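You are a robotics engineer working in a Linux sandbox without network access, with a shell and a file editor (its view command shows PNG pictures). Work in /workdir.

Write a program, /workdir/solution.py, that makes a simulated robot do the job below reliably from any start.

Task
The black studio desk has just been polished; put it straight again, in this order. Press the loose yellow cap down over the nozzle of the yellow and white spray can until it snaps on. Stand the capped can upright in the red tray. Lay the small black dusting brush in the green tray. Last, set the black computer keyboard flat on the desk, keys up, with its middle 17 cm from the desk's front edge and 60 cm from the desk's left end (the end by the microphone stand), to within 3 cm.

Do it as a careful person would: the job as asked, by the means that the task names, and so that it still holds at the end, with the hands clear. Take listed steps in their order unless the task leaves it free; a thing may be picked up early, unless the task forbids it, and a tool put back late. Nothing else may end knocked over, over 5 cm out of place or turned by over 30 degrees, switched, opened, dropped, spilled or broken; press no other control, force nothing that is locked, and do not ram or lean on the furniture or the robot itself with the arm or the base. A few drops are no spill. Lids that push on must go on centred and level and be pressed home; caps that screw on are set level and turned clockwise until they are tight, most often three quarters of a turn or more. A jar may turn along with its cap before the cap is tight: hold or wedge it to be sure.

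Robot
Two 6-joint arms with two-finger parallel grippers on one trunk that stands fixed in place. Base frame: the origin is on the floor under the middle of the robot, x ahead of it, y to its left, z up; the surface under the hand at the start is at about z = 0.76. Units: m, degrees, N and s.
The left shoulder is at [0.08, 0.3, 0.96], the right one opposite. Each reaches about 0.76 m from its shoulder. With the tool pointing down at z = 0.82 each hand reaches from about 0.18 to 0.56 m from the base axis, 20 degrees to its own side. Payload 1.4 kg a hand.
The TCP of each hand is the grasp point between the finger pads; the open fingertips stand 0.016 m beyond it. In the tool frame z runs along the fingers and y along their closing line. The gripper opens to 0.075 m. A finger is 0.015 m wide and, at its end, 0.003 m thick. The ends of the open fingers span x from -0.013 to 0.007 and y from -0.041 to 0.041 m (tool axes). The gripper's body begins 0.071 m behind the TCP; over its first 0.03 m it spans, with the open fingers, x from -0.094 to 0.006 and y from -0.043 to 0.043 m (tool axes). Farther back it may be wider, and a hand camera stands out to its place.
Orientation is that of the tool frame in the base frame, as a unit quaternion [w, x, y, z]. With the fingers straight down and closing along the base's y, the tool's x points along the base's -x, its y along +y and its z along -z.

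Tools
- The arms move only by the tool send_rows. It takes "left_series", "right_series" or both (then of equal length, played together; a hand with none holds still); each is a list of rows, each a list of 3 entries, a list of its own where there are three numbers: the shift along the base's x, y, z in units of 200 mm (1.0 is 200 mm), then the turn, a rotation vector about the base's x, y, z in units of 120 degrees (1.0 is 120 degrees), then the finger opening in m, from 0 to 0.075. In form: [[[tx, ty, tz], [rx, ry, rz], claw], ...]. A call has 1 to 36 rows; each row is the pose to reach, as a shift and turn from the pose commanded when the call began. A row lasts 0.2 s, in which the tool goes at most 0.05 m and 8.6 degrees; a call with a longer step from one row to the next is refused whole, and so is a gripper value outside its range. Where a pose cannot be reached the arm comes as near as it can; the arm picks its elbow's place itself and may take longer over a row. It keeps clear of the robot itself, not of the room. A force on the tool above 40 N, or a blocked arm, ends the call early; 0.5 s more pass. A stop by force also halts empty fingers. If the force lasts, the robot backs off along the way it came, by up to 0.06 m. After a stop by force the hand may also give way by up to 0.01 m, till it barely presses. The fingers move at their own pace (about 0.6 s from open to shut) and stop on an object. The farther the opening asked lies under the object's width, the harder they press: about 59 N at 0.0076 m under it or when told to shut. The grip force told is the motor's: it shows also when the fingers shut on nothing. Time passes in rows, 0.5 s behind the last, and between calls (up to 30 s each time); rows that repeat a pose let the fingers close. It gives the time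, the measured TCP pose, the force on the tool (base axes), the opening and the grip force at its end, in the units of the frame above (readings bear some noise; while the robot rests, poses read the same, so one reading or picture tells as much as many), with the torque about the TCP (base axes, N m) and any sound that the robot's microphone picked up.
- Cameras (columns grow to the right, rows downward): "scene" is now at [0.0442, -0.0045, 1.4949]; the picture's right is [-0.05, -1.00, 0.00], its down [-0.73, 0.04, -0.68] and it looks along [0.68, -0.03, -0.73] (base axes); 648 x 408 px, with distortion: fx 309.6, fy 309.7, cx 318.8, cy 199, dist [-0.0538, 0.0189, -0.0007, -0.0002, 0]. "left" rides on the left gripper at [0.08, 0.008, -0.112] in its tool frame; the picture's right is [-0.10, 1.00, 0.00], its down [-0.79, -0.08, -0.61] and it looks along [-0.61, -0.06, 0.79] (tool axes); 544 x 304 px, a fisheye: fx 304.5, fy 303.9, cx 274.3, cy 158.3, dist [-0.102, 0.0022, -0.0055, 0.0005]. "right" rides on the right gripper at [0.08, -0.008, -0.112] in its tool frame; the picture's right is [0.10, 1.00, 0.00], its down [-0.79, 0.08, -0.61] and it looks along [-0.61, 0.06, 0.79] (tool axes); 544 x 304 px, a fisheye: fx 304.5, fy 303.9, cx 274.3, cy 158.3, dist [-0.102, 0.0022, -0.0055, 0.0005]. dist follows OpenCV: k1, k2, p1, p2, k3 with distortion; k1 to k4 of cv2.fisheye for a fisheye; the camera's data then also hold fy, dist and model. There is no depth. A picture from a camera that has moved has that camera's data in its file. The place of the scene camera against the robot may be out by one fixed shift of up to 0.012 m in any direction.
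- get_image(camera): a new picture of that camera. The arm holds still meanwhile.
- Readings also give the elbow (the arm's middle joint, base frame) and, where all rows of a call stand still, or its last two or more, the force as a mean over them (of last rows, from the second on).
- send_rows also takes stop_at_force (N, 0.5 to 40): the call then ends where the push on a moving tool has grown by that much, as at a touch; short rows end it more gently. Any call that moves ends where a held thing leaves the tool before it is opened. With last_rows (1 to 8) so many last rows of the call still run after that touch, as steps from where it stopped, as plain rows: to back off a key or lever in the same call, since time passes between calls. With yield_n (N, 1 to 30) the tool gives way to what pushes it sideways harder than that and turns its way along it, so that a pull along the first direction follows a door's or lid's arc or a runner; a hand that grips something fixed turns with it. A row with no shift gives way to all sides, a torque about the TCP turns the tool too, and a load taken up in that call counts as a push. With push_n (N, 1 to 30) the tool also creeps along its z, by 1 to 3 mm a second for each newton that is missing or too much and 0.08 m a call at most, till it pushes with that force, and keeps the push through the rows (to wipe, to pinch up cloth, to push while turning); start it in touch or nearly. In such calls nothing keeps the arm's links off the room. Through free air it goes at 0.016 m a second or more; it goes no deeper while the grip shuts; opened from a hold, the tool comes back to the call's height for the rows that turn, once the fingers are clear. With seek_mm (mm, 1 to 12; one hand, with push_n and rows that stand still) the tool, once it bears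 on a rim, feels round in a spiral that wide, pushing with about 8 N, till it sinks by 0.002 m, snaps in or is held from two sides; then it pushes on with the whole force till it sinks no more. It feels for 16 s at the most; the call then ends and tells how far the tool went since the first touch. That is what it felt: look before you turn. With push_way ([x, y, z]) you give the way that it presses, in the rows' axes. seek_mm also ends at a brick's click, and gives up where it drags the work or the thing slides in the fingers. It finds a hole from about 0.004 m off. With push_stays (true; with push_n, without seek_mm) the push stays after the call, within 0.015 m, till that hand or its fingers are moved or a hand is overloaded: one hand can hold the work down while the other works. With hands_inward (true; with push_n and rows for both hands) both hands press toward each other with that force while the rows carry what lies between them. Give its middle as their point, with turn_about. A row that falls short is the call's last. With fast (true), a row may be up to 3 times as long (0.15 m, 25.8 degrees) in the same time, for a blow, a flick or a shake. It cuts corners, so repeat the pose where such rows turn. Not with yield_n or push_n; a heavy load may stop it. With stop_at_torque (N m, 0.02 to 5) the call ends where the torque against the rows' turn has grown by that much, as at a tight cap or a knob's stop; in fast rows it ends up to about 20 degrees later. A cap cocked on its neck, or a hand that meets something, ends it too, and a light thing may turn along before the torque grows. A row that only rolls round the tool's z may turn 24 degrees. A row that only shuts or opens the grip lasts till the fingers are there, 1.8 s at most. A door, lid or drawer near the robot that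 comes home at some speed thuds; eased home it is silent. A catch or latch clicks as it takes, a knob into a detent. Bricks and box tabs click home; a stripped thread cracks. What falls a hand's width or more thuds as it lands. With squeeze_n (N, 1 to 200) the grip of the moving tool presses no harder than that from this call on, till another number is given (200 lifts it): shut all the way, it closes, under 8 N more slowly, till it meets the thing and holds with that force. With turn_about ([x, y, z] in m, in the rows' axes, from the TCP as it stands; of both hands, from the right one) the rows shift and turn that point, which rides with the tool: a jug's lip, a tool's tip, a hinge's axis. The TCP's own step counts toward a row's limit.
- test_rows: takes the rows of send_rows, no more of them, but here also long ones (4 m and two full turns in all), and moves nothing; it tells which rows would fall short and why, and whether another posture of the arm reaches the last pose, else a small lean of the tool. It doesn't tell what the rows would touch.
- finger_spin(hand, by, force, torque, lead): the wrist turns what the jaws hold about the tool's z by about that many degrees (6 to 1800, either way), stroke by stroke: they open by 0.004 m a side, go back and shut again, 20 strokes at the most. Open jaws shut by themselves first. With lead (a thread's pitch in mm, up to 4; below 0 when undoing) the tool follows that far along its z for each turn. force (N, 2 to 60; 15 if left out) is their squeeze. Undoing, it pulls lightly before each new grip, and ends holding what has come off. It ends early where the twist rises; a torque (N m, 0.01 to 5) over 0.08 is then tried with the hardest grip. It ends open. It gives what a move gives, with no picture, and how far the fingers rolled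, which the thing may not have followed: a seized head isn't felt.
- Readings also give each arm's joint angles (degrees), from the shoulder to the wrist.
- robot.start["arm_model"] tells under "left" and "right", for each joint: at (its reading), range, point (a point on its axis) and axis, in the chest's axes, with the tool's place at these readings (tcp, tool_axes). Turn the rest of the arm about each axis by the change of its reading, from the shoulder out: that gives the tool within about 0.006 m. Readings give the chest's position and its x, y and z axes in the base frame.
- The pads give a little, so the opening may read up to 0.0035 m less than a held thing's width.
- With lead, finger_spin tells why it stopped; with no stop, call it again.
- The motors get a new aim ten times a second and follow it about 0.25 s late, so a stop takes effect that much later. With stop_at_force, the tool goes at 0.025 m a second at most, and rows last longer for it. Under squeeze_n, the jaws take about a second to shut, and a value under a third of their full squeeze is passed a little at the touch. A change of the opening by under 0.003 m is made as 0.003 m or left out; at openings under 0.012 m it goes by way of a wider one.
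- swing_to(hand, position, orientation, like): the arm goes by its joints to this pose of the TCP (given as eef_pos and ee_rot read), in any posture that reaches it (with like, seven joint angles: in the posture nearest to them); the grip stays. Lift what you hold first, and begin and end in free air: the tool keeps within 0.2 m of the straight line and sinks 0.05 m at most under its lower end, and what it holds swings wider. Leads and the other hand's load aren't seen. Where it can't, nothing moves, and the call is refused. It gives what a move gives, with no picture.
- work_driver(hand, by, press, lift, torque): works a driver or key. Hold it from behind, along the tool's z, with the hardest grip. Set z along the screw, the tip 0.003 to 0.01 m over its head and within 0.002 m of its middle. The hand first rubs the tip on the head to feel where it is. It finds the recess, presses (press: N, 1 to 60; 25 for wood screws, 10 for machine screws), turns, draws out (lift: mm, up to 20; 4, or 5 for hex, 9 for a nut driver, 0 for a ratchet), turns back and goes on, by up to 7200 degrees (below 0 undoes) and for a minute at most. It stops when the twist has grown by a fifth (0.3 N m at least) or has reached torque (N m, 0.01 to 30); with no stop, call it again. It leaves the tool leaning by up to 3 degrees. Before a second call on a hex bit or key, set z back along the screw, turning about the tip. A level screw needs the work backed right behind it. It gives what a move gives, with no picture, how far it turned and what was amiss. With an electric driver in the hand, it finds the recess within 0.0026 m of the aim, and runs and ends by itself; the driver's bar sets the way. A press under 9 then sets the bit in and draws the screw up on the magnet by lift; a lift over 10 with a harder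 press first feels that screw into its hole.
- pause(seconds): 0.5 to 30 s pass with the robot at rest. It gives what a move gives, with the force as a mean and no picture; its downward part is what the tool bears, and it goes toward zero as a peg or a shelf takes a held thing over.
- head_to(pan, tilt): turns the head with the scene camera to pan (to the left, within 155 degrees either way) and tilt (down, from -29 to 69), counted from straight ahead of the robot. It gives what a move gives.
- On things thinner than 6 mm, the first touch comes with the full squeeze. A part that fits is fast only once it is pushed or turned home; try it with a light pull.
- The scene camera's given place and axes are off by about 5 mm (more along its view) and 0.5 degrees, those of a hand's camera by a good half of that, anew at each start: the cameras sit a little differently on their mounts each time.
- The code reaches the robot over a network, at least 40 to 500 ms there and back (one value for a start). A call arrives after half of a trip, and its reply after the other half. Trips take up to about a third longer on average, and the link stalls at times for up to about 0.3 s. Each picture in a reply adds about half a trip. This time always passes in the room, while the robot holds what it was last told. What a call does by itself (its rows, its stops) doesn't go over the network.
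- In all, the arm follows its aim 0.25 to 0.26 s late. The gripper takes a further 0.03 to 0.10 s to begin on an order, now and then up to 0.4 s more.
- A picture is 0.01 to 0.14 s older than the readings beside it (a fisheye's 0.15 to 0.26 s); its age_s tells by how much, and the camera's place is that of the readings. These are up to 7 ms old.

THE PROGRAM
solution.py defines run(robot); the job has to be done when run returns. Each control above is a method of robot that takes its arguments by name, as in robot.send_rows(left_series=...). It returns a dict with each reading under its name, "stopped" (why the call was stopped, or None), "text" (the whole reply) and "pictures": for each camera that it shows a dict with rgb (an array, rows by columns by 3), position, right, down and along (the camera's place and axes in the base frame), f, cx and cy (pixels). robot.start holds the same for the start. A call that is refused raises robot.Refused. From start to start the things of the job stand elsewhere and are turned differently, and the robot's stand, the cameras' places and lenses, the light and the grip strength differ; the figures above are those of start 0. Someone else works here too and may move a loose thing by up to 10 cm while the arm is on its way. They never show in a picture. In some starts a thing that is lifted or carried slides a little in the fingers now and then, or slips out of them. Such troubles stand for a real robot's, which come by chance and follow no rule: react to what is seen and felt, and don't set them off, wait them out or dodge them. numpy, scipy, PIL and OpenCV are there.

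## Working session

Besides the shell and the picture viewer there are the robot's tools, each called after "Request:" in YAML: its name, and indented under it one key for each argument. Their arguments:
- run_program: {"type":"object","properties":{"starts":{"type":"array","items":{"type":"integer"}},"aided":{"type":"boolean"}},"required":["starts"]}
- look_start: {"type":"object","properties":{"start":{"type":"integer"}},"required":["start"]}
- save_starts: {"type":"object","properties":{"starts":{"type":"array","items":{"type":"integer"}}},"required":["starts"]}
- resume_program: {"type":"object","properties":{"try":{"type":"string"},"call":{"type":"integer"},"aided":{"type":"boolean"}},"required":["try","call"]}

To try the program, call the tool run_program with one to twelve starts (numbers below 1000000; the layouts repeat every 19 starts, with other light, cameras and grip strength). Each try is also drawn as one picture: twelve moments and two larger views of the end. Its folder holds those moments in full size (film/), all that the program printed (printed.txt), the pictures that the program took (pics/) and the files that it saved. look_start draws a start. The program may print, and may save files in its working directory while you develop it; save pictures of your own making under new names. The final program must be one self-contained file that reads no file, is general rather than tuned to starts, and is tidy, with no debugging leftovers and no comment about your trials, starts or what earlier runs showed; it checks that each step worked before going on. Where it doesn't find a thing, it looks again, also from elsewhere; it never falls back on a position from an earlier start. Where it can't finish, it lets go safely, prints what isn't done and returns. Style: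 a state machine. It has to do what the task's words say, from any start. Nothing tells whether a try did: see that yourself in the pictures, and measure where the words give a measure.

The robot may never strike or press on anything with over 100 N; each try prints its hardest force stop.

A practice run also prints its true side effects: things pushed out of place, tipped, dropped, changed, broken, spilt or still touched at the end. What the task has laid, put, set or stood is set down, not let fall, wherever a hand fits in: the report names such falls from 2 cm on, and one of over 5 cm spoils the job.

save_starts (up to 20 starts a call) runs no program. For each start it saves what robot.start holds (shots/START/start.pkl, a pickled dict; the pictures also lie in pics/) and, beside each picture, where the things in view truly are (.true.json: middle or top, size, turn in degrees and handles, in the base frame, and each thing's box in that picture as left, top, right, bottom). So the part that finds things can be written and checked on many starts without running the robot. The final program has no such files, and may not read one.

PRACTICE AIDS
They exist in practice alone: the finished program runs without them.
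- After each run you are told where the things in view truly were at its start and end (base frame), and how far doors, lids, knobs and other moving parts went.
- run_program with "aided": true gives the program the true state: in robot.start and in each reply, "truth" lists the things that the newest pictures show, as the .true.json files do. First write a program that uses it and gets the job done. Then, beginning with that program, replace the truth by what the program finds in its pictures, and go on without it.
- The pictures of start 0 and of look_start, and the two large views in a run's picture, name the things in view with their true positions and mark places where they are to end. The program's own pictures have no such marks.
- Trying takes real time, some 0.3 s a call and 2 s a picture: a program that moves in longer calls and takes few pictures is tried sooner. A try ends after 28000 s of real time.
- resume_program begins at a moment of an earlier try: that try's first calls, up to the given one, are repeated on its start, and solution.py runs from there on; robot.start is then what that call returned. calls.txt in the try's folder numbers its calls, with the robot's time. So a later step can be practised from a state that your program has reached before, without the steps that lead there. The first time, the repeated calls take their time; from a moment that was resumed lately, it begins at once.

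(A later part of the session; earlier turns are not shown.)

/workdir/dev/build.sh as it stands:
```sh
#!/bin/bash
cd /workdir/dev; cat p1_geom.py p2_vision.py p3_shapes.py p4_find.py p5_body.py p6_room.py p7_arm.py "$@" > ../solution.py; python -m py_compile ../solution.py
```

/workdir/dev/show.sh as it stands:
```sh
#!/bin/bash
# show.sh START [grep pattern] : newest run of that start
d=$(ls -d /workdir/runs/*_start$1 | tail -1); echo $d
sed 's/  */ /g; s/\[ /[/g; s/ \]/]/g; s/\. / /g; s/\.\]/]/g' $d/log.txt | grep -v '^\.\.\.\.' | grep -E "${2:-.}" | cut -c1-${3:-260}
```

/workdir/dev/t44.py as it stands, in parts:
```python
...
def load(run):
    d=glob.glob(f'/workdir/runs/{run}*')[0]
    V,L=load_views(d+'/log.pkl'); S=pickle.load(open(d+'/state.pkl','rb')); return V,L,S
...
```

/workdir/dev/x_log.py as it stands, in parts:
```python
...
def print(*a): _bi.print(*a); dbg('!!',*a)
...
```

```bash
cd /workdir/dev; ./show.sh 44 '.' 190 | sed -n '/shift_keyboard/,$p' | head -120
```

```text
== shift_keyboard 155 t 189.9
 157 l [306 634 843] miss [1.3 -1.4 -0.8 -0.4 -0 0.4] w0.0
 158 l [306 632 828] miss [0.8 -0.1 -0.5 -0.1 -0.2 0] w0.0
 161 l [307 633 790] miss [-0.6 -0.6 -0.2 0.1 0.3 -0.3] w0.0
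 162 l [307 632 782] miss [0.2 0.6 -1.2 0.1 -0.2 0] F [-0 -0 -3] w0.0
 163 l [307 632 781] miss [0.2 0.6 -5 0.1 -0.1 -0.1] F [-0 -0 -3] w0.0
 164 l [306 632 781] miss [0.3 0.6 -8.8 0.1 -0.1 -0.1] F [-0 -0 -3] w0.0
 165 l [306 632 781] miss [0.4 0.5 -12.5 0.1 -0.1 -0.1] F [-0 -0 -3] w0.0
 166 l [305 628 784] miss [1.8 4.2 4.9 1.1 -0.6 -0] w0.0
 167 l [308 632 786] miss [-0.9 -0.4 -0.1 -0.2 0 0] w0.0
 168 l [307 625 786] miss [-0.3 -0.3 0 -0.2 0.1 -0.1] w0.0
 169 l [306 617 786] miss [1.1 1.6 -0.2 0.2 -0.1 0.2] F [-0 -0 -0] w0.0
 170 l [306 610 786] miss [0.2 -0.7 -0.3 0.1 -0 0.2] w0.0
 171 l [306 603 786] miss [0.3 0.2 0.1 0.1 -0.2 0] F [-0 -0.1 -0] w0.0
 172 l [307 602 786] miss [-0.1 -5.8 0 -0.9 0.4 -0.1] F [-0 -0.1 -0] w0.0
 173 l [306 601 786] miss [0.3 -6.1 0 -1.4 0.7 -0.3] F [-0 -0.7 -0.1] w0.0
 174 l [306 601 786] miss [0.1 -6.5 0.3 -1.5 0.1 -0.2] F [-0 -1.7 -0.1] w0.0
 175 l [307 600 786] miss [-0.3 -6.7 0.3 -1.4 0.1 -0.2] F [-0 -2.7 -0.2] w0.0
 176 l [307 600 786] miss [-0.3 -6.6 0.3 -1.2 0.1 -0.2] F [-0 -3.7 -0.3] ft [-3.0, 4.3, 1.0] lag [34.8 7.4] w0.0
 177 l [307 600 786] miss [-0.5 -6.7 0.3 -1.4 0.1 -0.1] F [-0 -4.6 -0.4] ft [-3.2, 3.9, 1.5] lag [41.2 8.9] w0.0
 178 l [307 599 786] miss [-0.8 -6.7 0.3 -1.4 0.1 -0.1] F [-0 -5.6 -0.5] ft [-1.6, 8.2, 1.3] lag [47.6 10.3] w0.0
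 179 l [307 599 786] miss [-0.8 -6.5 0.3 -1.4 0.3 -0.1] F [-0.1 -6.6 -0.5] ft [-0.1, 11.1, 2.8] lag [53.7 11.8] w0.0
 180 l [308 596 785] miss [-1.3 -3.6 0.5 -1.2 0.1 -0.1] F [-0.1 -7.6 -0.6] ft [-4.6, 4.4, 5.3] lag [57.2 13] w0.0
 181 l [308 588 787] miss [-1.9 0.7 -1 -0.2 0.4 0.1] F [-0.1 -8 -0.6] ft [-0.9, 5.1, -1.8] lag [52.1 11.5] w0.0
 182 l [309 580 788] miss [-2.6 -3.7 -1.8 -0.7 0.6 0.1] F [-0.1 -7.9 -0.6] ft [0.7, 10.5, 0.6] lag [54.7 11.8] w0.0
 183 l [309 570 788] miss [-3.2 -2.8 -2.2 -1 0.5 -0] F [-0.1 -8.4 -0.7] ft [0.5, 10.9, 0.3] lag [56.4 12.6] w0.0
 184 l [309 562 788] miss [-2.5 -3.3 -1.8 -0.5 1 -0.2] F [-0.1 -8.7 -0.7] ft [1.6, 10.9, 0.9] lag [58.9 13] w0.0
 185 l [308 553 787] miss [-2.2 -3.1 -1.4 -0.5 0.5 0.2] F [-0.1 -9 -0.7] ft [1.5, 10.6, 0.2] lag [60.6 13.2] w0.0
 186 l [307 542 787] miss [-1.1 -1 -1.2 -0.6 0.3 0] F [-0.1 -9.4 -0.8] ft [1.0, 10.4, 0.9] lag [60.3 13.6] w0.0
 187 l [306 528 787] miss [-0.2 1.6 -0.9 0.2 0.1 0] F [-0.1 -9.5 -0.8] ft [-0.3, 8.7, 1.3] lag [58.2 13.1] w0.0
 188 l [306 520 786] miss [-0.4 -3.8 -0.4 -0.7 0.1 -0.2] F [-0.1 -9.3 -0.7] ft [0.5, 11.1, 1.1] lag [61.6 13.7] w0.0
 189 l [303 496 786] miss [2.4 11.4 -0.1 2.3 -0.6 0.1] F [-0.1 -9.8 -0.8] ft [-1.9, 3.5, 1.7] lag [48.8 11.1] w0.0
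 190 l [302 483 786] miss [3.6 2.2 0.3 1.3 -0.8 -0] F [-0.1 -8.4 -0.7] ft [0.9, 11.1, 0.9] lag [47.8 9.9] w0.0
 191 l [307 502 840] miss [-0.9 -1.3 -0.4 -0.7 0.4 0.2] w0.0
== survey 192 t 244.2
 193 l [61 558 1004] miss [-1.5 2 -4.3 -0.6 0.5 -0.2] w0.0
 S {'desk': (245, 857, 0), 'keyboard': (315, 265, 2), 'can': (482, -179, 154), 'red tray': (481, -177, -89), 'green tray': (434, -295, 0), 'brush': (437, -297, 1)} off [0.1029 -0.0065] spare
== shift_keyboard 197 t 250.8
 199 l [219 262 842] miss [1.7 -0.9 -1 0 -0.5 0.1] w0.0
 200 l [217 261 823] miss [3.4 -0.2 3 0.1 -1.2 0.1] w0.0
 201 l [223 260 828] miss [-2.7 0.7 -1.5 -0.3 0.9 0.1] w0.0
 204 l [218 261 780] miss [2.1 -0.5 1.3 0 -0.5 -0] w0.0
 205 l [223 261 782] miss [-2.3 -0.2 -1.3 -0 0.2 -0.4] w0.0
 206 l [222 261 781] miss [-1.6 0.2 0.3 0.1 0.3 0.1] w0.0
 207 l [222 261 781] miss [-1.5 -0.3 -0.1 0.1 0.3 -0] w0.0
 208 l [221 260 782] miss [-0.5 0.3 -0.8 0.1 0.4 0.1] w0.0
 209 l [224 261 780] miss [2.9 0.4 1.3 0.1 -0.7 -0.3] w0.0
 210 l [230 261 781] miss [1 0.5 0.1 -0 -0.5 -0.3] F [0.2 0 -0.1] w0.0
 211 l [238 261 780] miss [-0.6 0.2 0.9 -0.1 -0.1 0.2] F [0.3 0 -0.1] w0.0
 212 l [243 262 781] miss [2 0.3 0.1 0 -0.3 0.3] F [0.2 0 -0.1] w0.0
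 213 l [244 262 781] miss [6.2 0.4 -0.1 0.1 -1.2 0] F [0.4 0 -0.1] w0.0
 214 l [244 262 781] miss [6.6 0.4 -0 0.2 -1.3 0.1] F [1.4 0.1 -0.3] w0.0
 215 l [244 262 781] miss [6.8 0.2 -0.1 0.2 -1.3 0.1] F [2.3 0.1 -0.6] w0.0
 216 l [245 262 781] miss [6.5 0.1 -0.1 0.1 -1.5 0] F [3.3 0.1 -0.8] w0.0
 217 l [245 262 781] miss [6.6 0.6 -0.2 0.2 -1.7 0.1] F [4.3 0.2 -1.1] ft [-7.5, 0.7, 3.9] lag [44.3 9.3] w0.0
 218 l [246 262 781] miss [6.6 0.6 -0.1 0.2 -1.6 0] F [5.2 0.2 -1.3] ft [-4.5, 0.6, 0.4] lag [55.5 11.9] w0.0
 219 l [246 262 781] miss [6.5 0.5 0.1 0.1 -1.5 0] F [6.2 0.3 -1.6] ft [-5.3, -0.6, 1.8] lag [63.7 13.7] w0.0
 220 l [246 261 781] miss [6.7 0.7 0.1 0 -1.4 0.1] F [7.2 0.3 -1.8] ft [-5.2, 0.4, 0.8] lag [72.4 15.5] w0.0
 221 l [247 262 781] miss [6.5 0.4 -0.1 0 -1.3 0.1] F [8.1 0.3 -2] ft [-10.7, -0.3, 4.9] lag [77.6 16.2] w0.0
 222 l [248 262 781] miss [6.5 0.5 -0.1 0.1 -1.2 0.1] F [9.1 0.4 -2.3] ft [-12.3, 0.0, 7.3] lag [86.2 17.9] w0.0
 223 l [248 262 781] miss [6.3 0.4 0.1 0.2 -1.3 0] F [10.1 0.4 -2.5] ft [-13.6, -1.2, 6.9] lag [94.4 19.6] w0.0
 224 l [249 262 781] miss [6.5 0.3 -0 0.2 -1.4 0.1] F [11.1 0.4 -2.8] ft [-14.5, -1.2, 7.8] lag [103 21.5] w0.0
 225 l [252 262 781] miss [3.4 0 -0 0.1 -0.7 -0] F [12 0.5 -3] ft [-14.5, 0.0, 7.1] lag [108.3 22.5] w0.0
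 226 l [259 263 781] miss [-0.1 -0.6 0.3 -0.2 0.2 0.2] F [12.3 0.5 -3.1] ft [-15.8, 0.0, 10.6] lag [107.1 22.1] w0.0
 227 l [263 263 781] miss [8.1 -0.3 -0.1 -0.2 -1.5 0] F [12.3 0.5 -3.1] ft [-16.8, 0.7, 9.9] lag [113.2 23.2] w0.0
 228 l [264 263 781] miss [6.7 -0.4 -0.1 -0.1 -1.6 0] F [13 0.5 -3.2] ft [-14.4, 0.7, 8.0] lag [119 24.7] w0.0
 ** 229 stopped in row 2 (left hand): the arm was blocked (hand on something outside); the commanded pose is now the measured one []
 229 l [255 263 782] miss [0 0 0 0 0 0] w0.0
 230 l [261 262 833] miss [-15.6 -0.6 2.5 -0.3 3.1 -1.2] w0.0
!! shift_keyboard: the left arm stopped: stopped in row 2 (left hand): the arm was blocked (hand on something outside); the commanded pose is now the measured one
== back_off 231 t 304.1
== survey 231 t 304.1
 231 l [228 244 863] miss [-2.4 -2 0.5 -0.3 0.9 -0] w0.0
 232 l [248 223 890] miss [-2.7 -1.4 1.8 -0.3 0.6 0.1] w0.0
 234 l [80 550 1005] miss [-20.4 9.7 -5.3 2.2 4 -0.2] w0.0
 S {'desk': (246, 858, 0), 'keyboard': (341, 266, 2), 'can': (481, -179, 154), 'red tray': (486, -178, -88), 'green tray': (432, -295, 0), 'brush': (428, -297, 2)} off [0.0779 -0.0074] spare
== shift_keyboard 238 t 316.1
 241 l [259 272 844] miss [-18.4 -9.1 -2.3 -2 -3.3 -0.6] w0.0
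 242 l [251 269 825] miss [-10.6 -6.3 0.8 -0.1 -1.3 -1.5] w0.0
 243 l [250 270 825] miss [-9.1 -6.6 1.5 -0.1 -1.4 -1.6] w0.0
 244 l [250 270 825] miss [-9.1 -6.6 1.5 -0.1 -1.4 -1.6] w0.0
 245 l [250 270 825] miss [-9 -6.6 1.5 -0.1 -1.4 -1.5] w0.0
 246 l [250 270 825] miss [-9 -6.7 1.6 -0.1 -1.4 -1.5] w0.0
!! shift_keyboard: the left hand is held up
== back_off 247 t 337.6
== survey 247 t 337.6
 249 l [78 552 1002] miss [-18 8.1 -2 -1.5 1.6 -1.1] w0.0
 S {'desk': (246, 857, 0), 'keyboard': (341, 266, 2), 'can': (482, -179, 154), 'red tray': (481, -177, -89), 'green tray': (434, -295, 0), 'brush': (433, -297, 1)} off [0.078 -0.0077] spare 
== shift_keyboard 254 t 353.1
 257 l [259 272 845] miss [-18.1 -9.4 -1.7 -1.4 -2.7 -1.7] w0.0
 258 l [252 269 829] miss [-11.5 -5.7 -0.7 0.3 -0.6 -2] w0.0
 259 l [250 269 828] miss [-9.8 -6.4 0.5 0.3 -0.8 -2.2] w0.0
 260 l [250 269 828] miss [-9.8 -6.4 0.5 0.3 -0.8 -2.2] w0.0
 261 l [250 269 828] miss [-9.6 -5.9 0.3 0.3 -0.6 -2.1] w0.0
 262 l [249 270 828] miss [-8.9 -6.6 0.1 0 -0.8 -2] w0.0
!! shift_keyboard: the left hand is held up
== back_off 263 t 374.5
== survey 263 t 374.5
 265 l [78 551 1001] miss [-18.3 8.8 -1.3 -1.1 1.3 -0.9] w0.0
 S {'desk': (245, 858, 0), 'keyboard': (341, 266, 2), 'can': (482, -180, 154), 'red tray': (481, -178, -88), 'green tray': (433, -295, 0), 'brush': (428, -298, 3)} off [0.078 -0.0074] spare 
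== shift_keyboard 270 t 390.4
 272 l [256 272 842] miss [-15.7 -9.5 0.2 -1.8 3.8 0.5] w0.0
 273 l [248 264 829] miss [-7.3 -1.3 -1.3 -0.5 1.8 -0.4] w0.0
 274 l [248 260 830] miss [-7.6 2.5 -2 0.6 2.1 -0.3] w0.0
 275 l [248 260 829] miss [-7.3 2.8 -1.5 0.7 1.8 -0] w0.0
 276 l [248 260 829] miss [-7.3 2.8 -1.5 0.7 1.8 -0] w0.0
 277 l [249 260 830] miss [-8.2 2.7 -2 0.8 2 0] w0.0
!! shift_keyboard: the left hand is held up
== back_off 278 t 408.6
== survey 278 t 408.6
 279 l [84 552 1009] miss [-24.6 8.2 -9.2 1.2 4.6 -1.5] w0.0
 S {'desk': (245, 857, 0), 'keyboard': (341, 266, 2), 'can': (481, -179, 154), 'red tray': (485, -178, -88), 'green tray': (433, -295, 0), 'brush': (432, -297, 1)} off [0.0779 -0.0077] spare
== shift_keyboard 284 t 419.3
 286 l [257 304 846] miss [-17.2 -7.6 -3 -2.1 -3.3 -1.2] w0.0
 287 l [249 301 828] miss [-9.2 -5.2 0.5 -0.5 -1.1 -1.3] w0.0
 288 l [246 303 827] miss [-6.6 -6.7 1.5 -0.7 -1.5 -2] w0.0
 289 l [246 303 827] miss [-6.6 -6.7 1.5 -0.7 -1.5 -2] w0.0
 290 l [246 303 827] miss [-6.6 -6.7 1.5 -0.7 -1.5 -2] w0.0
 291 l [246 303 827] miss [-6.6 -7.2 1.5 -0.6 -1.5 -2.2] w0.0
!! shift_keyboard: the left hand is held up
```

```bash
cd /workdir/dev; cut -c1-200 e8.py; sed -n '225,232p' ../runs/027_start44/calls.txt | cut -c1-200; ./show.sh 44 '.' 190 | sed -n '/shift_keyboard/,$p' | tail -52 | head -48
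```

```text
START={'stopped': None, 'time_s': 0.0, 'left_eef_pos': [0.3951, 0.2993, 0.8873], 'left_ee_rot': [-0.004, 0.004, 1.0, 0.003], 'left_ft_force': [-0.6, 0.4, 1.2], 'left_ft_torque': [0.0, 0.03, 0.01], 'le

def run(robot):
    link=Link(robot); link.readings=START
    right,arm=Arm(link,'right'),Arm(link,'left')
    link.call('pause',seconds=0.5)
    for a in (right,arm): a.command=a.aim=a.reading
    arm.claw=0.0
    pts=hand_skin(0.0)
    def at(x,h,axes):
        rel=pts@axes.T; low=rel[:,2].min(); front=rel[rel[:,2]<low+0.004][:,0].max()
        return Pose([x-front,0.257,DESK_Z+h-low],axes)
    def rep(tag):
        rel=arm.reading.apply(pts); low=rel[:,2].min()
        print(tag,'tip x %.1f h %.1f'%(1000*rel[rel[:,2]<low+0.004][:,0].max(),1000*(low-DESK_Z)),'ft',arm.read('ft_force'),'miss',(arm.missed[:3]*1000).round(1))
    # the right camera from the side
    cam=Pose([0.27,0.0,0.86],tool_axes(90,62))
    right.follow(right.sweep(right.aim,cam.shifted(0.1*UP))); right.move(cam)
    for name,back,facing in (('fwd',15,90),('back',-4,90)):
        axes=turn(-np.radians(back)*np.eye(3)[1])@tool_axes(facing)
        arm.follow(arm.sweep(arm.aim,at(0.262,0.09,axes)))
        arm.settle(at(0.262,0.03,axes)); arm.settle(at(0.262,0.012,axes))
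        for h in np.arange(0.010,-0.008,-0.002):
            arm.move(at(0.262,h,axes),free=False); rep('%s down %.0f'%(name,h*1000))
            if arm.read('ft_force')[2]>14: break
        link.picture('right')
        arm.move(at(0.262,0.012,axes),free=False)
        for h in (0.012,0.009,0.006,0.003):
            try:
                arm.settle(at(0.262,h,axes),0.001); rep('%s start %.0f'%(name,h*1000))
                for x,f in ((0.274,0),(0.282,0),(0.284,2),(0.284,4)):
                    arm.move(at(x,h,axes),force=(f,0,0),free=False); rep('    push %.3f %d'%(x,f))
                link.picture('right')
            except Trouble as t: print(t)
            arm.move(at(0.262,h+0.002,axes),force=(0,0,0),free=False)
        arm.move(at(0.262,0.09,axes))
225 297.0 s send_rows
226 298.1 s send_rows
227 299.4 s send_rows
228 300.6 s send_rows
229 302.2 s send_rows
230 304.1 s send_rows
231 306.1 s send_rows
232 308.0 s send_rows
== shift_keyboard 367 t 580.8
 369 l [280 275 841] miss [-11.4 -8.1 -0.2 -1.7 -2.3 -1.3] w0.0
 370 l [277 268 828] miss [-8.1 -1.5 -1.5 -0.2 -0.5 -0.1] w0.0
 371 l [278 267 828] miss [-9.2 -0.7 -2 0.2 0.2 -1.3] w0.0
 372 l [276 269 828] miss [-8 -2 -1.7 -0.1 -0 -1.1] w0.0
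 373 l [278 268 828] miss [-9.1 -0.8 -1.9 0.2 0.2 -1.3] w0.0
 374 l [278 268 828] miss [-9.2 -1.6 -1.9 -0 0.4 -1.2] w0.0
!! shift_keyboard: the left hand is held up
== back_off 375 t 599.1
== survey 375 t 599.1
 377 l [75 557 1002] miss [-15 2.6 -1.8 -2.8 1.1 -0.7] w0.0
 S {'desk': (245, 857, 0), 'keyboard': (369, 266, -1), 'can': (481, -179, 154), 'red tray': (486, -178, -88), 'green tray': (433, -295, 0), 'brush': (432, -298, 3)} off [0.05 -0.0077] spare 
== shift_keyboard 382 t 614.0
 384 l [278 273 839] miss [-9.4 -6.6 2.2 -1.6 3 -0.2] w0.0
 385 l [271 270 826] miss [-2.8 -3.3 -0.2 -0.6 0.7 -0.4] w0.0
 386 l [271 267 827] miss [-2.7 -0.4 -0.7 0 0.7 -0.1] w0.0
 389 l [273 266 789] miss [-4.8 0.5 -0.7 -0.1 0.8 -0.1] w0.0
 390 l [272 267 789] miss [-3.4 0 -0.6 0 0.7 -0.2] w0.0
 391 l [272 267 789] miss [-3.1 -0.4 -0.5 -0.1 0.8 0.2] w0.0
 392 l [272 267 790] miss [-3.3 -0.1 -1.6 0.1 0.9 -0.1] w0.0
 393 l [271 267 789] miss [-2.7 -0.4 -0.7 -0.1 0.8 -0] w0.0
 394 l [262 268 776] miss [6.4 -1.8 3.7 -0.9 -0.8 0.3] F [-0 -0 -3] w0.0
 395 l [262 268 774] miss [6.6 -1.5 1.7 -0.6 -1 0.3] F [-0 -0 -3] w0.0
 396 l [262 268 773] miss [7 -1.7 -1.7 -0.3 -1.5 0.3] F [-0 -0 -3] w0.2
 397 l [270 267 789] miss [-1.8 -0.4 -1.1 -0.2 0.8 0.3] w0.0
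 398 l [272 267 778] miss [-3.8 -0.6 0.3 -0.1 0.6 -0] w0.0
 399 l [271 267 778] miss [-2.3 -0.4 -0.3 0.1 0.8 -0.2] w0.0
 400 l [274 267 780] miss [-5.3 -0.6 -1.8 -0.1 1.1 0] w0.0
 401 l [272 266 779] miss [-3.1 0.3 -1 -0.1 0.8 0.2] w0.0
 402 l [271 266 778] miss [-2.7 0.3 -0.6 -0 0.7 0.1] w0.0
 403 l [279 267 779] miss [-3.1 -0.1 -1 0.1 1 -0.4] w0.0
 404 l [290 267 780] miss [-4.8 -0.4 -1.8 -0.2 0.9 -0.2] w0.0
 405 l [295 266 777] miss [2.4 0 0.6 -0.1 -0.5 0.1] w0.0
 406 l [295 266 776] miss [6.6 0.3 1.8 -0 -1.3 0.2] F [0.2 -0 -0] w0.0
 407 l [296 266 776] miss [6.5 0.3 2.1 -0 -1.4 0] F [1.2 -0 -0.1] w0.0
 408 l [296 266 775] miss [6.4 0.1 2.7 0.1 -1.4 -0.1] F [2.2 -0 -0.2] w0.0
 409 l [297 266 775] miss [6.6 0.1 2.7 0.1 -1.4 0.1] F [3.2 -0 -0.3] w0.0
 410 l [297 266 776] miss [7 0.2 2.4 -0 -1.3 0] F [4.2 -0 -0.3] ft [-11.1, 0.6, 6.2] lag [41.1 6.9] w0.0
 411 l [298 266 776] miss [6.3 -0.1 2.1 0.1 -1.2 0.1] F [5.2 -0.1 -0.4] ft [-9.2, 0.4, 1.5] lag [51.6 9] w0.0
 412 l [298 266 776] miss [6.6 0.5 2.2 0 -1.2 0.2] F [6.2 -0.1 -0.5] ft [-12.9, 2.2, 5.2] lag [60.6 10.6] w0.0
 413 l [298 266 776] miss [6.6 0.1 2.1 -0 -1.3 0.1] F [7.2 -0.1 -0.6] ft [-14.5, 0.6, 8.4] lag [66.9 11.8] w0.0
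 414 l [310 267 776] miss [-5.1 -0.6 2 -0.1 0.7 -0.2] F [8.2 -0.1 -0.7] ft [-7.9, 1.6, 0.6] lag [65.2 11.5] w0.0
 415 l [328 268 779] miss [-5.6 -1.4 -1.3 -0.4 1.1 -0.1] F [7.7 -0.1 -0.6] ft [-7.2, 2.3, -0.6] lag [57.5 9.8] w0.0
 416 l [329 267 780] miss [10.8 -1.3 -1.9 -0.3 -2.1 0] F [7.2 -0.1 -0.6] ft [-14.5, 4.3, 9.1] lag [67.7 12.2] w0.0
 417 l [338 266 777] miss [-1.2 0.4 1 -0.1 -0 0.2] F [8.2 -0.1 -0.7] ft [-8.6, 2.0, 2.9] lag [63.8 11.9] w0.0
 418 l [344 266 778] miss [1.3 -0.1 -0.1 -0.1 -0 0] F [8.1 -0.1 -0.6] ft [-14.0, 0.9, 4.8] lag [66.1 11.7] w0.0
 419 l [328 267 833] miss [-2.4 -0.6 -1.4 -0.3 0.9 0] w0.0
== survey 420 t 666.1
```

```bash
cd /workdir/dev; python - <<'E'
import pickle
L=pickle.load(open('/workdir/runs/027_start44/log.pkl','rb'))
for i in (228,229,230): print(i,L[i][1]['time_s'],L[i][1]['left_eef_pos'],L[i][1]['left_ee_rot'],L[i][1]['left_ft_force'],L[i][1]['left_joint angles'])
print(L[229][1]['text'][:500])
E
cat > e10.py <<'E'

def run(robot):
    r=robot.start; show=lambda t,r: print(t,r['time_s'],r['left_eef_pos'],r['left_ee_rot'],r['left_ft_force'],r['stopped'])
    show('start',r)
    for k in range(3):
        r=robot.pause(seconds=0.5); show('pause',r)
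    r=robot.send_rows(left_series=[[[-0.05,0,0.02],[0,0,0],0.0],[[-0.1,0,0.1],[0,0,0],0.0],[[-0.1,0,0.25],[0,0,0],0.0],[[-0.1,0,0.25],[0,0,0],0.0]]); show('back -20 +50',r)
    p,q=list(r['left_eef_pos']),list(r['left_ee_rot'])
    p[0]+=0.01; p[2]+=0.02; print(p,q)
    r=robot.swing_to(hand='left',position=p,orientation=q,like=r['left_joint angles']); show('swing',r); print(r['text'][:300])
    r=robot.pause(seconds=0.5); show('pause',r)
    print(robot.test_rows(left_series=[[[0,0,0],[0,0,0],0.0]])['text'])
    print(robot.test_rows(left_series=[[[5,0,0],[0,0,0],0.0]])['text'])
E
./build.sh e10.py
```

```text
228 300.6 [0.2636, 0.2632, 0.7813] [0.034, 0.72, -0.692, -0.035] [-14.4, 0.7, 8.0] [-1.9, 10.9, 0.0, 144.8, 29.9, 90.2, 90.3]
229 302.2 [0.2553, 0.2627, 0.782] [0.047, 0.715, -0.696, -0.047] [0.5, -0.1, -1.1] [-1.9, 11.0, 0.0, 144.7, 31.8, 90.2, 89.8]
230 304.1 [0.2612, 0.2624, 0.8327] [0.005, 0.729, -0.685, -0.006] [-0.6, 2.3, -2.1] [-1.7, -4.4, 0.0, 144.7, 40.6, 90.1, 91.9]
time_s: 302.2
left_eef_pos: [0.2553, 0.2627, 0.782]
left_ee_rot: [0.047, 0.715, -0.696, -0.047]
left_ft_force: [0.5, -0.1, -1.1]
left_ft_torque: [0.0, 0.09, -0.06]
left_grip_width: 0.0
left_grasp_force: 0.0
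left_joint angles: [-1.9, 11.0, 0.0, 144.7, 31.8, 90.2, 89.8]
left_elbow: [0.1311, 0.3019, 1.219]
right_eef_pos: [0.3144, -0.4551, 0.9933]
right_ee_rot: [0.007, 0.266, 0.964, 0.001]
right_ft_force: [-0.6, -0.3, -1.1]
right_ft_torque: [0.0, -0.04, 0.01]
right_grip_width: 0.0476
right_grasp_for
```

Request:
resume_program:
  try: "027_start44"
  call: 229

```text
start 44: the program ran to its end; ended at 310 s after 8 calls; force stops 0; side effects: none; picture: runs/028_start44/film.png
truly, at the start (base frame, m): furniture polish can middle [0.503, -0.048, 0.857], turned -139.0 degrees; reject tray top [0.48, -0.18, 0.763], turned -90.0 degrees; dusting brush middle [0.316, -0.153, 0.777], turned 160.0 degrees; tested tray top [0.43, -0.3, 0.763], turned 0.0 degrees; computer keyboard middle [0.319, 0.378, 0.768], turned -91.0 degrees; studio desk middle [0.66, -0.572, 0.384], turned -90.0 degrees; print key middle [0.37, 0.293, 0.784], slid to -0.0 (shut 0.0, open 0.004); f twelve key middle [0.37, 0.317, 0.784], slid to -0.0 (shut 0.0, open 0.004); scroll key middle [0.37, 0.274, 0.784], slid to -0.0 (shut 0.0, open 0.004); f eleven key middle [0.37, 0.335, 0.784], slid to -0.0 (shut 0.0, open 0.004); insert key middle [0.345, 0.293, 0.784], slid to -0.0 (shut 0.0, open 0.004); pause key middle [0.369, 0.256, 0.784], slid to -0.0 (shut 0.0, open 0.004); backspace key middle [0.346, 0.326, 0.784], slid to -0.0 (shut 0.0, open 0.004); home key middle [0.345, 0.275, 0.784], slid to -0.0 (shut 0.0, open 0.004); f ten key middle [0.371, 0.354, 0.784], slid to -0.0 (shut 0.0, open 0.004); tested tray middle [0.43, -0.3, 0.772], turned 0.0 degrees
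truly, at the end (base frame, m): furniture polish can middle [0.478, -0.182, 0.86], turned -137.0 degrees; reject tray top [0.48, -0.18, 0.763], turned -90.0 degrees; dusting brush middle [0.43, -0.3, 0.78], turned -179.0 degrees; tested tray top [0.43, -0.3, 0.763], turned 0.0 degrees; computer keyboard middle [0.343, 0.263, 0.768], turned -89.0 degrees; studio desk middle [0.66, -0.572, 0.384], turned -90.0 degrees; right alt key middle [0.295, 0.273, 0.784], slid to -0.0 (shut 0.0, open 0.004); function key middle [0.295, 0.25, 0.784], slid to -0.0 (shut 0.0, open 0.004); menu key middle [0.296, 0.227, 0.784], slid to -0.0 (shut 0.0, open 0.004); period key middle [0.314, 0.271, 0.784], slid to -0.0 (shut 0.0, open 0.004); slash key middle [0.314, 0.253, 0.784], slid to -0.0 (shut 0.0, open 0.004); comma key middle [0.313, 0.29, 0.784], slid to -0.0 (shut 0.0, open 0.004); m key middle [0.313, 0.309, 0.784], slid to -0.0 (shut 0.0, open 0.004); right control key middle [0.296, 0.203, 0.784], slid to -0.0 (shut 0.0, open 0.004); right shift key middle [0.315, 0.218, 0.784], slid to -0.0 (shut 0.0, open 0.004); semicolon key middle [0.333, 0.262, 0.784], slid to -0.0 (shut 0.0, open 0.004)
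truly, parts that move: print key slides from 0 (shut) to 4 (open) mm: -0 at the start, -0 to -0 on the way, -0 at the end; f twelve key slides from 0 (shut) to 4 (open) mm: -0 at the start, -0 to -0 on the way, -0 at the end; scroll key slides from 0 (shut) to 4 (open) mm: -0 at the start, -0 to -0 on the way, -0 at the end; f eleven key slides from 0 (shut) to 4 (open) mm: -0 at the start, -0 to -0 on the way, -0 at the end; insert key slides from 0 (shut) to 4 (open) mm: -0 at the start, -0 to -0 on the way, -0 at the end; pause key slides from 0 (shut) to 4 (open) mm: -0 at the start, -0 to -0 on the way, -0 at the end; backspace key slides from 0 (shut) to 4 (open) mm: -0 at the start, -0 to -0 on the way, -0 at the end; home key slides from 0 (shut) to 4 (open) mm: -0 at the start, -0 to -0 on the way, -0 at the end
start 302.2 [0.2552, 0.2628, 0.782] [0.047, 0.715, -0.696, -0.047] [-0.1, 0.8, -0.8] stopped in row 2 (left hand): the arm was blocked (hand on something outside); the commanded pose is now the measured one
pause 303.4 [0.2678, 0.2634, 0.7806] [0.028, 0.718, -0.695, -0.029] [0.8, 0.7, -0.7] None
pause 304.6 [0.2678, 0.2634, 0.7806] [0.028, 0.718, -0.695, -0.029] [0.8, 0.7, -0.2] None
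pause 305.8 [0.2678, 0.2634, 0.7806] [0.028, 0.718, -0.695, -0.029] [0.4, -0.1, -1.3] None
back -20 +50 307.4 [0.2489, 0.2632, 0.8281] [0.026, 0.719, -0.694, -0.028] [-0.6, 0.0, -2.0] None
[0.2589, 0.2632, 0.8481] [0.026, 0.719, -0.694, -0.028]
swing 308.3 [0.2567, 0.2631, 0.846] [0.029, 0.719, -0.694, -0.031] [-0.3, 0.2, -3.0] None
time_s: 308.3
left_eef_pos: [0.2567, 0.2631, 0.846]
left_ee_rot: [0.029, 0.719, -0.694, -0.031]
left_ft_force: [-0.3, 0.2, -3.0]
left_ft_torque: [0.0, -0.02, -0.03]
left_grip_width: 0.0
left_grasp_force: 0.1
left_joint angles: [-1.9, -3.4, 0.0, 140.4, 47.8, 90.2, 90.2]
left_elbow: [0.064, 0.2998, 1.
pause 309.5 [0.2569, 0.2631, 0.846] [0.029, 0.719, -0.694, -0.031] [0.2, -0.2, -1.8] None
every row is in reach
left hand would fall short: row 1 (row 1: joint 4 at its end (1 is at the shoulder); short by 0.699 m and 0.0 degrees; no clear posture reaches the last pose from here)
```

```bash
cd /workdir/dev; cat p5_body.py | sed -n 1,25p; grep -n "def wrist" -A7 p7_arm.py; grep -n "WRIST" p*.py; ls ../runs | tail -3
```

```text
# ---------------------------------------------------------------- the robot's own shape

FINGER = [(0.016, -0.013, 0.003), (-0.012, -0.026, 0.008), (-0.031, -0.046, 0.014),
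          (-0.050, -0.094, 0.023), (-0.071, -0.094, 0.025)]  # sections: z, least x, thickness
PALM = block((-0.094, 0.009), (-0.045, 0.045), (-0.101, -0.061))
ROLL_MOTOR = block((-0.075, -0.013), (-0.031, 0.031), (-0.2, -0.101))
BRACKET = block((-0.013, 0.07), (-0.014, 0.014), (-0.136, -0.118))
HAND_CAMERA = block((0.066, 0.102), (-0.024, 0.024), (-0.138, -0.1))
WRIST_CENTRE = np.array([-0.044, 0.0, -0.166])  # in the tool's frame
WRIST = [block((-0.091, -0.031), (-0.031, 0.031), (-0.07, 0.031)),  # in the wrist's frame: its motor
         block((-0.036, 0.036), (-0.045, 0.045), (-0.114, -0.04))]  # and its hinge
WRIST_SKIN = np.vstack([skin(solid) for solid in WRIST])


def finger_solids(opening):
    sections = [block((x, 0.007), (opening / 2, opening / 2 + thick), (z,)) for z, x, thick in FINGER]
    return [np.vstack(pair) * [1, side, 1] for side in (-1, 1) for pair in zip(sections, sections[1:])]


def hand_solids(opening):
    return finger_solids(opening) + [PALM, ROLL_MOTOR, BRACKET, HAND_CAMERA]


91:    def wrist(self, pose):
92-        """The wrist's frame with the tool at this pose. It hinges in the arm's upright plane."""
93-        centre = pose.apply(WRIST_CENTRE)
94-        hinge = level(self.bearing(centre) + 90)
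95-        x = unit(np.cross(hinge, pose.R[:, 2]))
96-        return Pose(centre, np.c_[x, hinge, np.cross(x, hinge)])
97-
98-    def sweep(self, start, goal, step=7.0):
p5_body.py:11:WRIST_CENTRE = np.array([-0.044, 0.0, -0.166])  # in the tool's frame
p5_body.py:12:WRIST = [block((-0.091, -0.031), (-0.031, 0.031), (-0.07, 0.031)),  # in the wrist's frame: its motor
p5_body.py:14:WRIST_SKIN = np.vstack([skin(solid) for solid in WRIST])
p7_arm.py:93:        centre = pose.apply(WRIST_CENTRE)
p7_arm.py:220:                + [self.wrist(self.pose).apply(solid) for solid in WRIST]
p8_job.py:158:        points = np.vstack([pose.apply(points), arm.wrist(pose).apply(WRIST_SKIN)])
027_start48
027_start54
028_start44
```

```bash
cd /workdir/dev; cut -c1-160 e9.py | head -30; cat t53.py | head -30
```

```text
def run(robot):
    link=Link(robot); right,arm=Arm(link,'right'),Arm(link,'left')
    arm.grip(0.0,3,squeeze_n=20)
    pts=hand_skin(0.0)
    def at(x,y,h,axes):
        rel=pts@axes.T; i=rel[:,2].argmin()
        return Pose(np.array([x,y,DESK_Z+h])-rel[i],axes)
    h=lambda:1000*(arm.reading.apply(pts)[:,2].min()-DESK_Z)
    arm.move(arm.aim.shifted(0.03*UP))
    out=[]
    for y,back,facing in ((0.27,-4,90),(0.27,-4,-90),(0.27,6,0),(0.45,15,90),(0.52,-4,90),(0.66,-4,90),(0.66,15,0)):
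        x=0.28; b=arm.bearing(np.array([x,y,0]))
        axes=about_z(b)@turn(-np.radians(back)*np.eye(3)[1])@tool_axes(facing)
        if STAND.distance(at(x,y,0,axes).apply(pts)).min()<0.008: continue
        try:
            arm.follow(arm.sweep(arm.aim,at(x,y,0.07,axes)))
            arm.settle(at(x,y,0.012,axes),0.003,0.012); log=[]
            for d in (0.003,0,-0.003,-0.006,-0.009):
                arm.move(at(x,y,d,axes),0.004,force=-3*UP,free=False); log.append('%.1f/%.0f'%(h(),arm.read('ft_force')[2]))
                if arm.read('ft_force')[2]>12: break
            out.append('r%.2f b%d f%d: '%(np.hypot(x-.08,y-.3),back,facing)+' '.join(log[-3:]))
            arm.aim=arm.pose; arm.move(at(x,y,0.07,axes),force=(0,0,0))
        except Exception as t: out.append(str(t)[:50]); break
    open('out.txt','w').write('\n'.join(out)+'\n')
from lib import *
import re
for d in sorted(sum((glob.glob(f'../runs/{r}*/log.txt') for r in sys.argv[1:]),[])):
    t=open(d).read().split('== shift_keyboard')[1:]; out=''
    for s in t[:4]:
        s=s.split('== ')[0]; R=[]
        for l in s.split('\n'):
            m=re.match(r'\s+\d+ l \[(.*?)\] miss \[(.*?)\](?: F \[(.*?)\])?(?: ft \[(.*?)\] lag \[(.*?)\])?',l)
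            if m and m.group(4):
                f=lambda k:np.array([float(x) for x in m.group(k).replace(',',' ').split()])
                R.append(np.r_[f(1),f(2)[2],np.linalg.norm(f(3)),np.hypot(*f(4)[:2]),f(4)[2],f(5)])
        if R:
            R=np.array(R); out+='\n    at %s n%d ff max %.1f med %.1f read %.0f fz med %.0f max %.0f  missz %.1f..%.1f lag %.0f/%.0f'%(R[0,:3].astype(int),len(R),R[:,4].max(),np.median(R[len(R)//2:,4]),np.median(R[len(R)//2:,5]),np.median(R[:,6]),R[:,6].max(),R[:,3].min(),R[:,3].max(),R[:,7].max(),R[:,8].max())
    print(d[8:-8],out)
```

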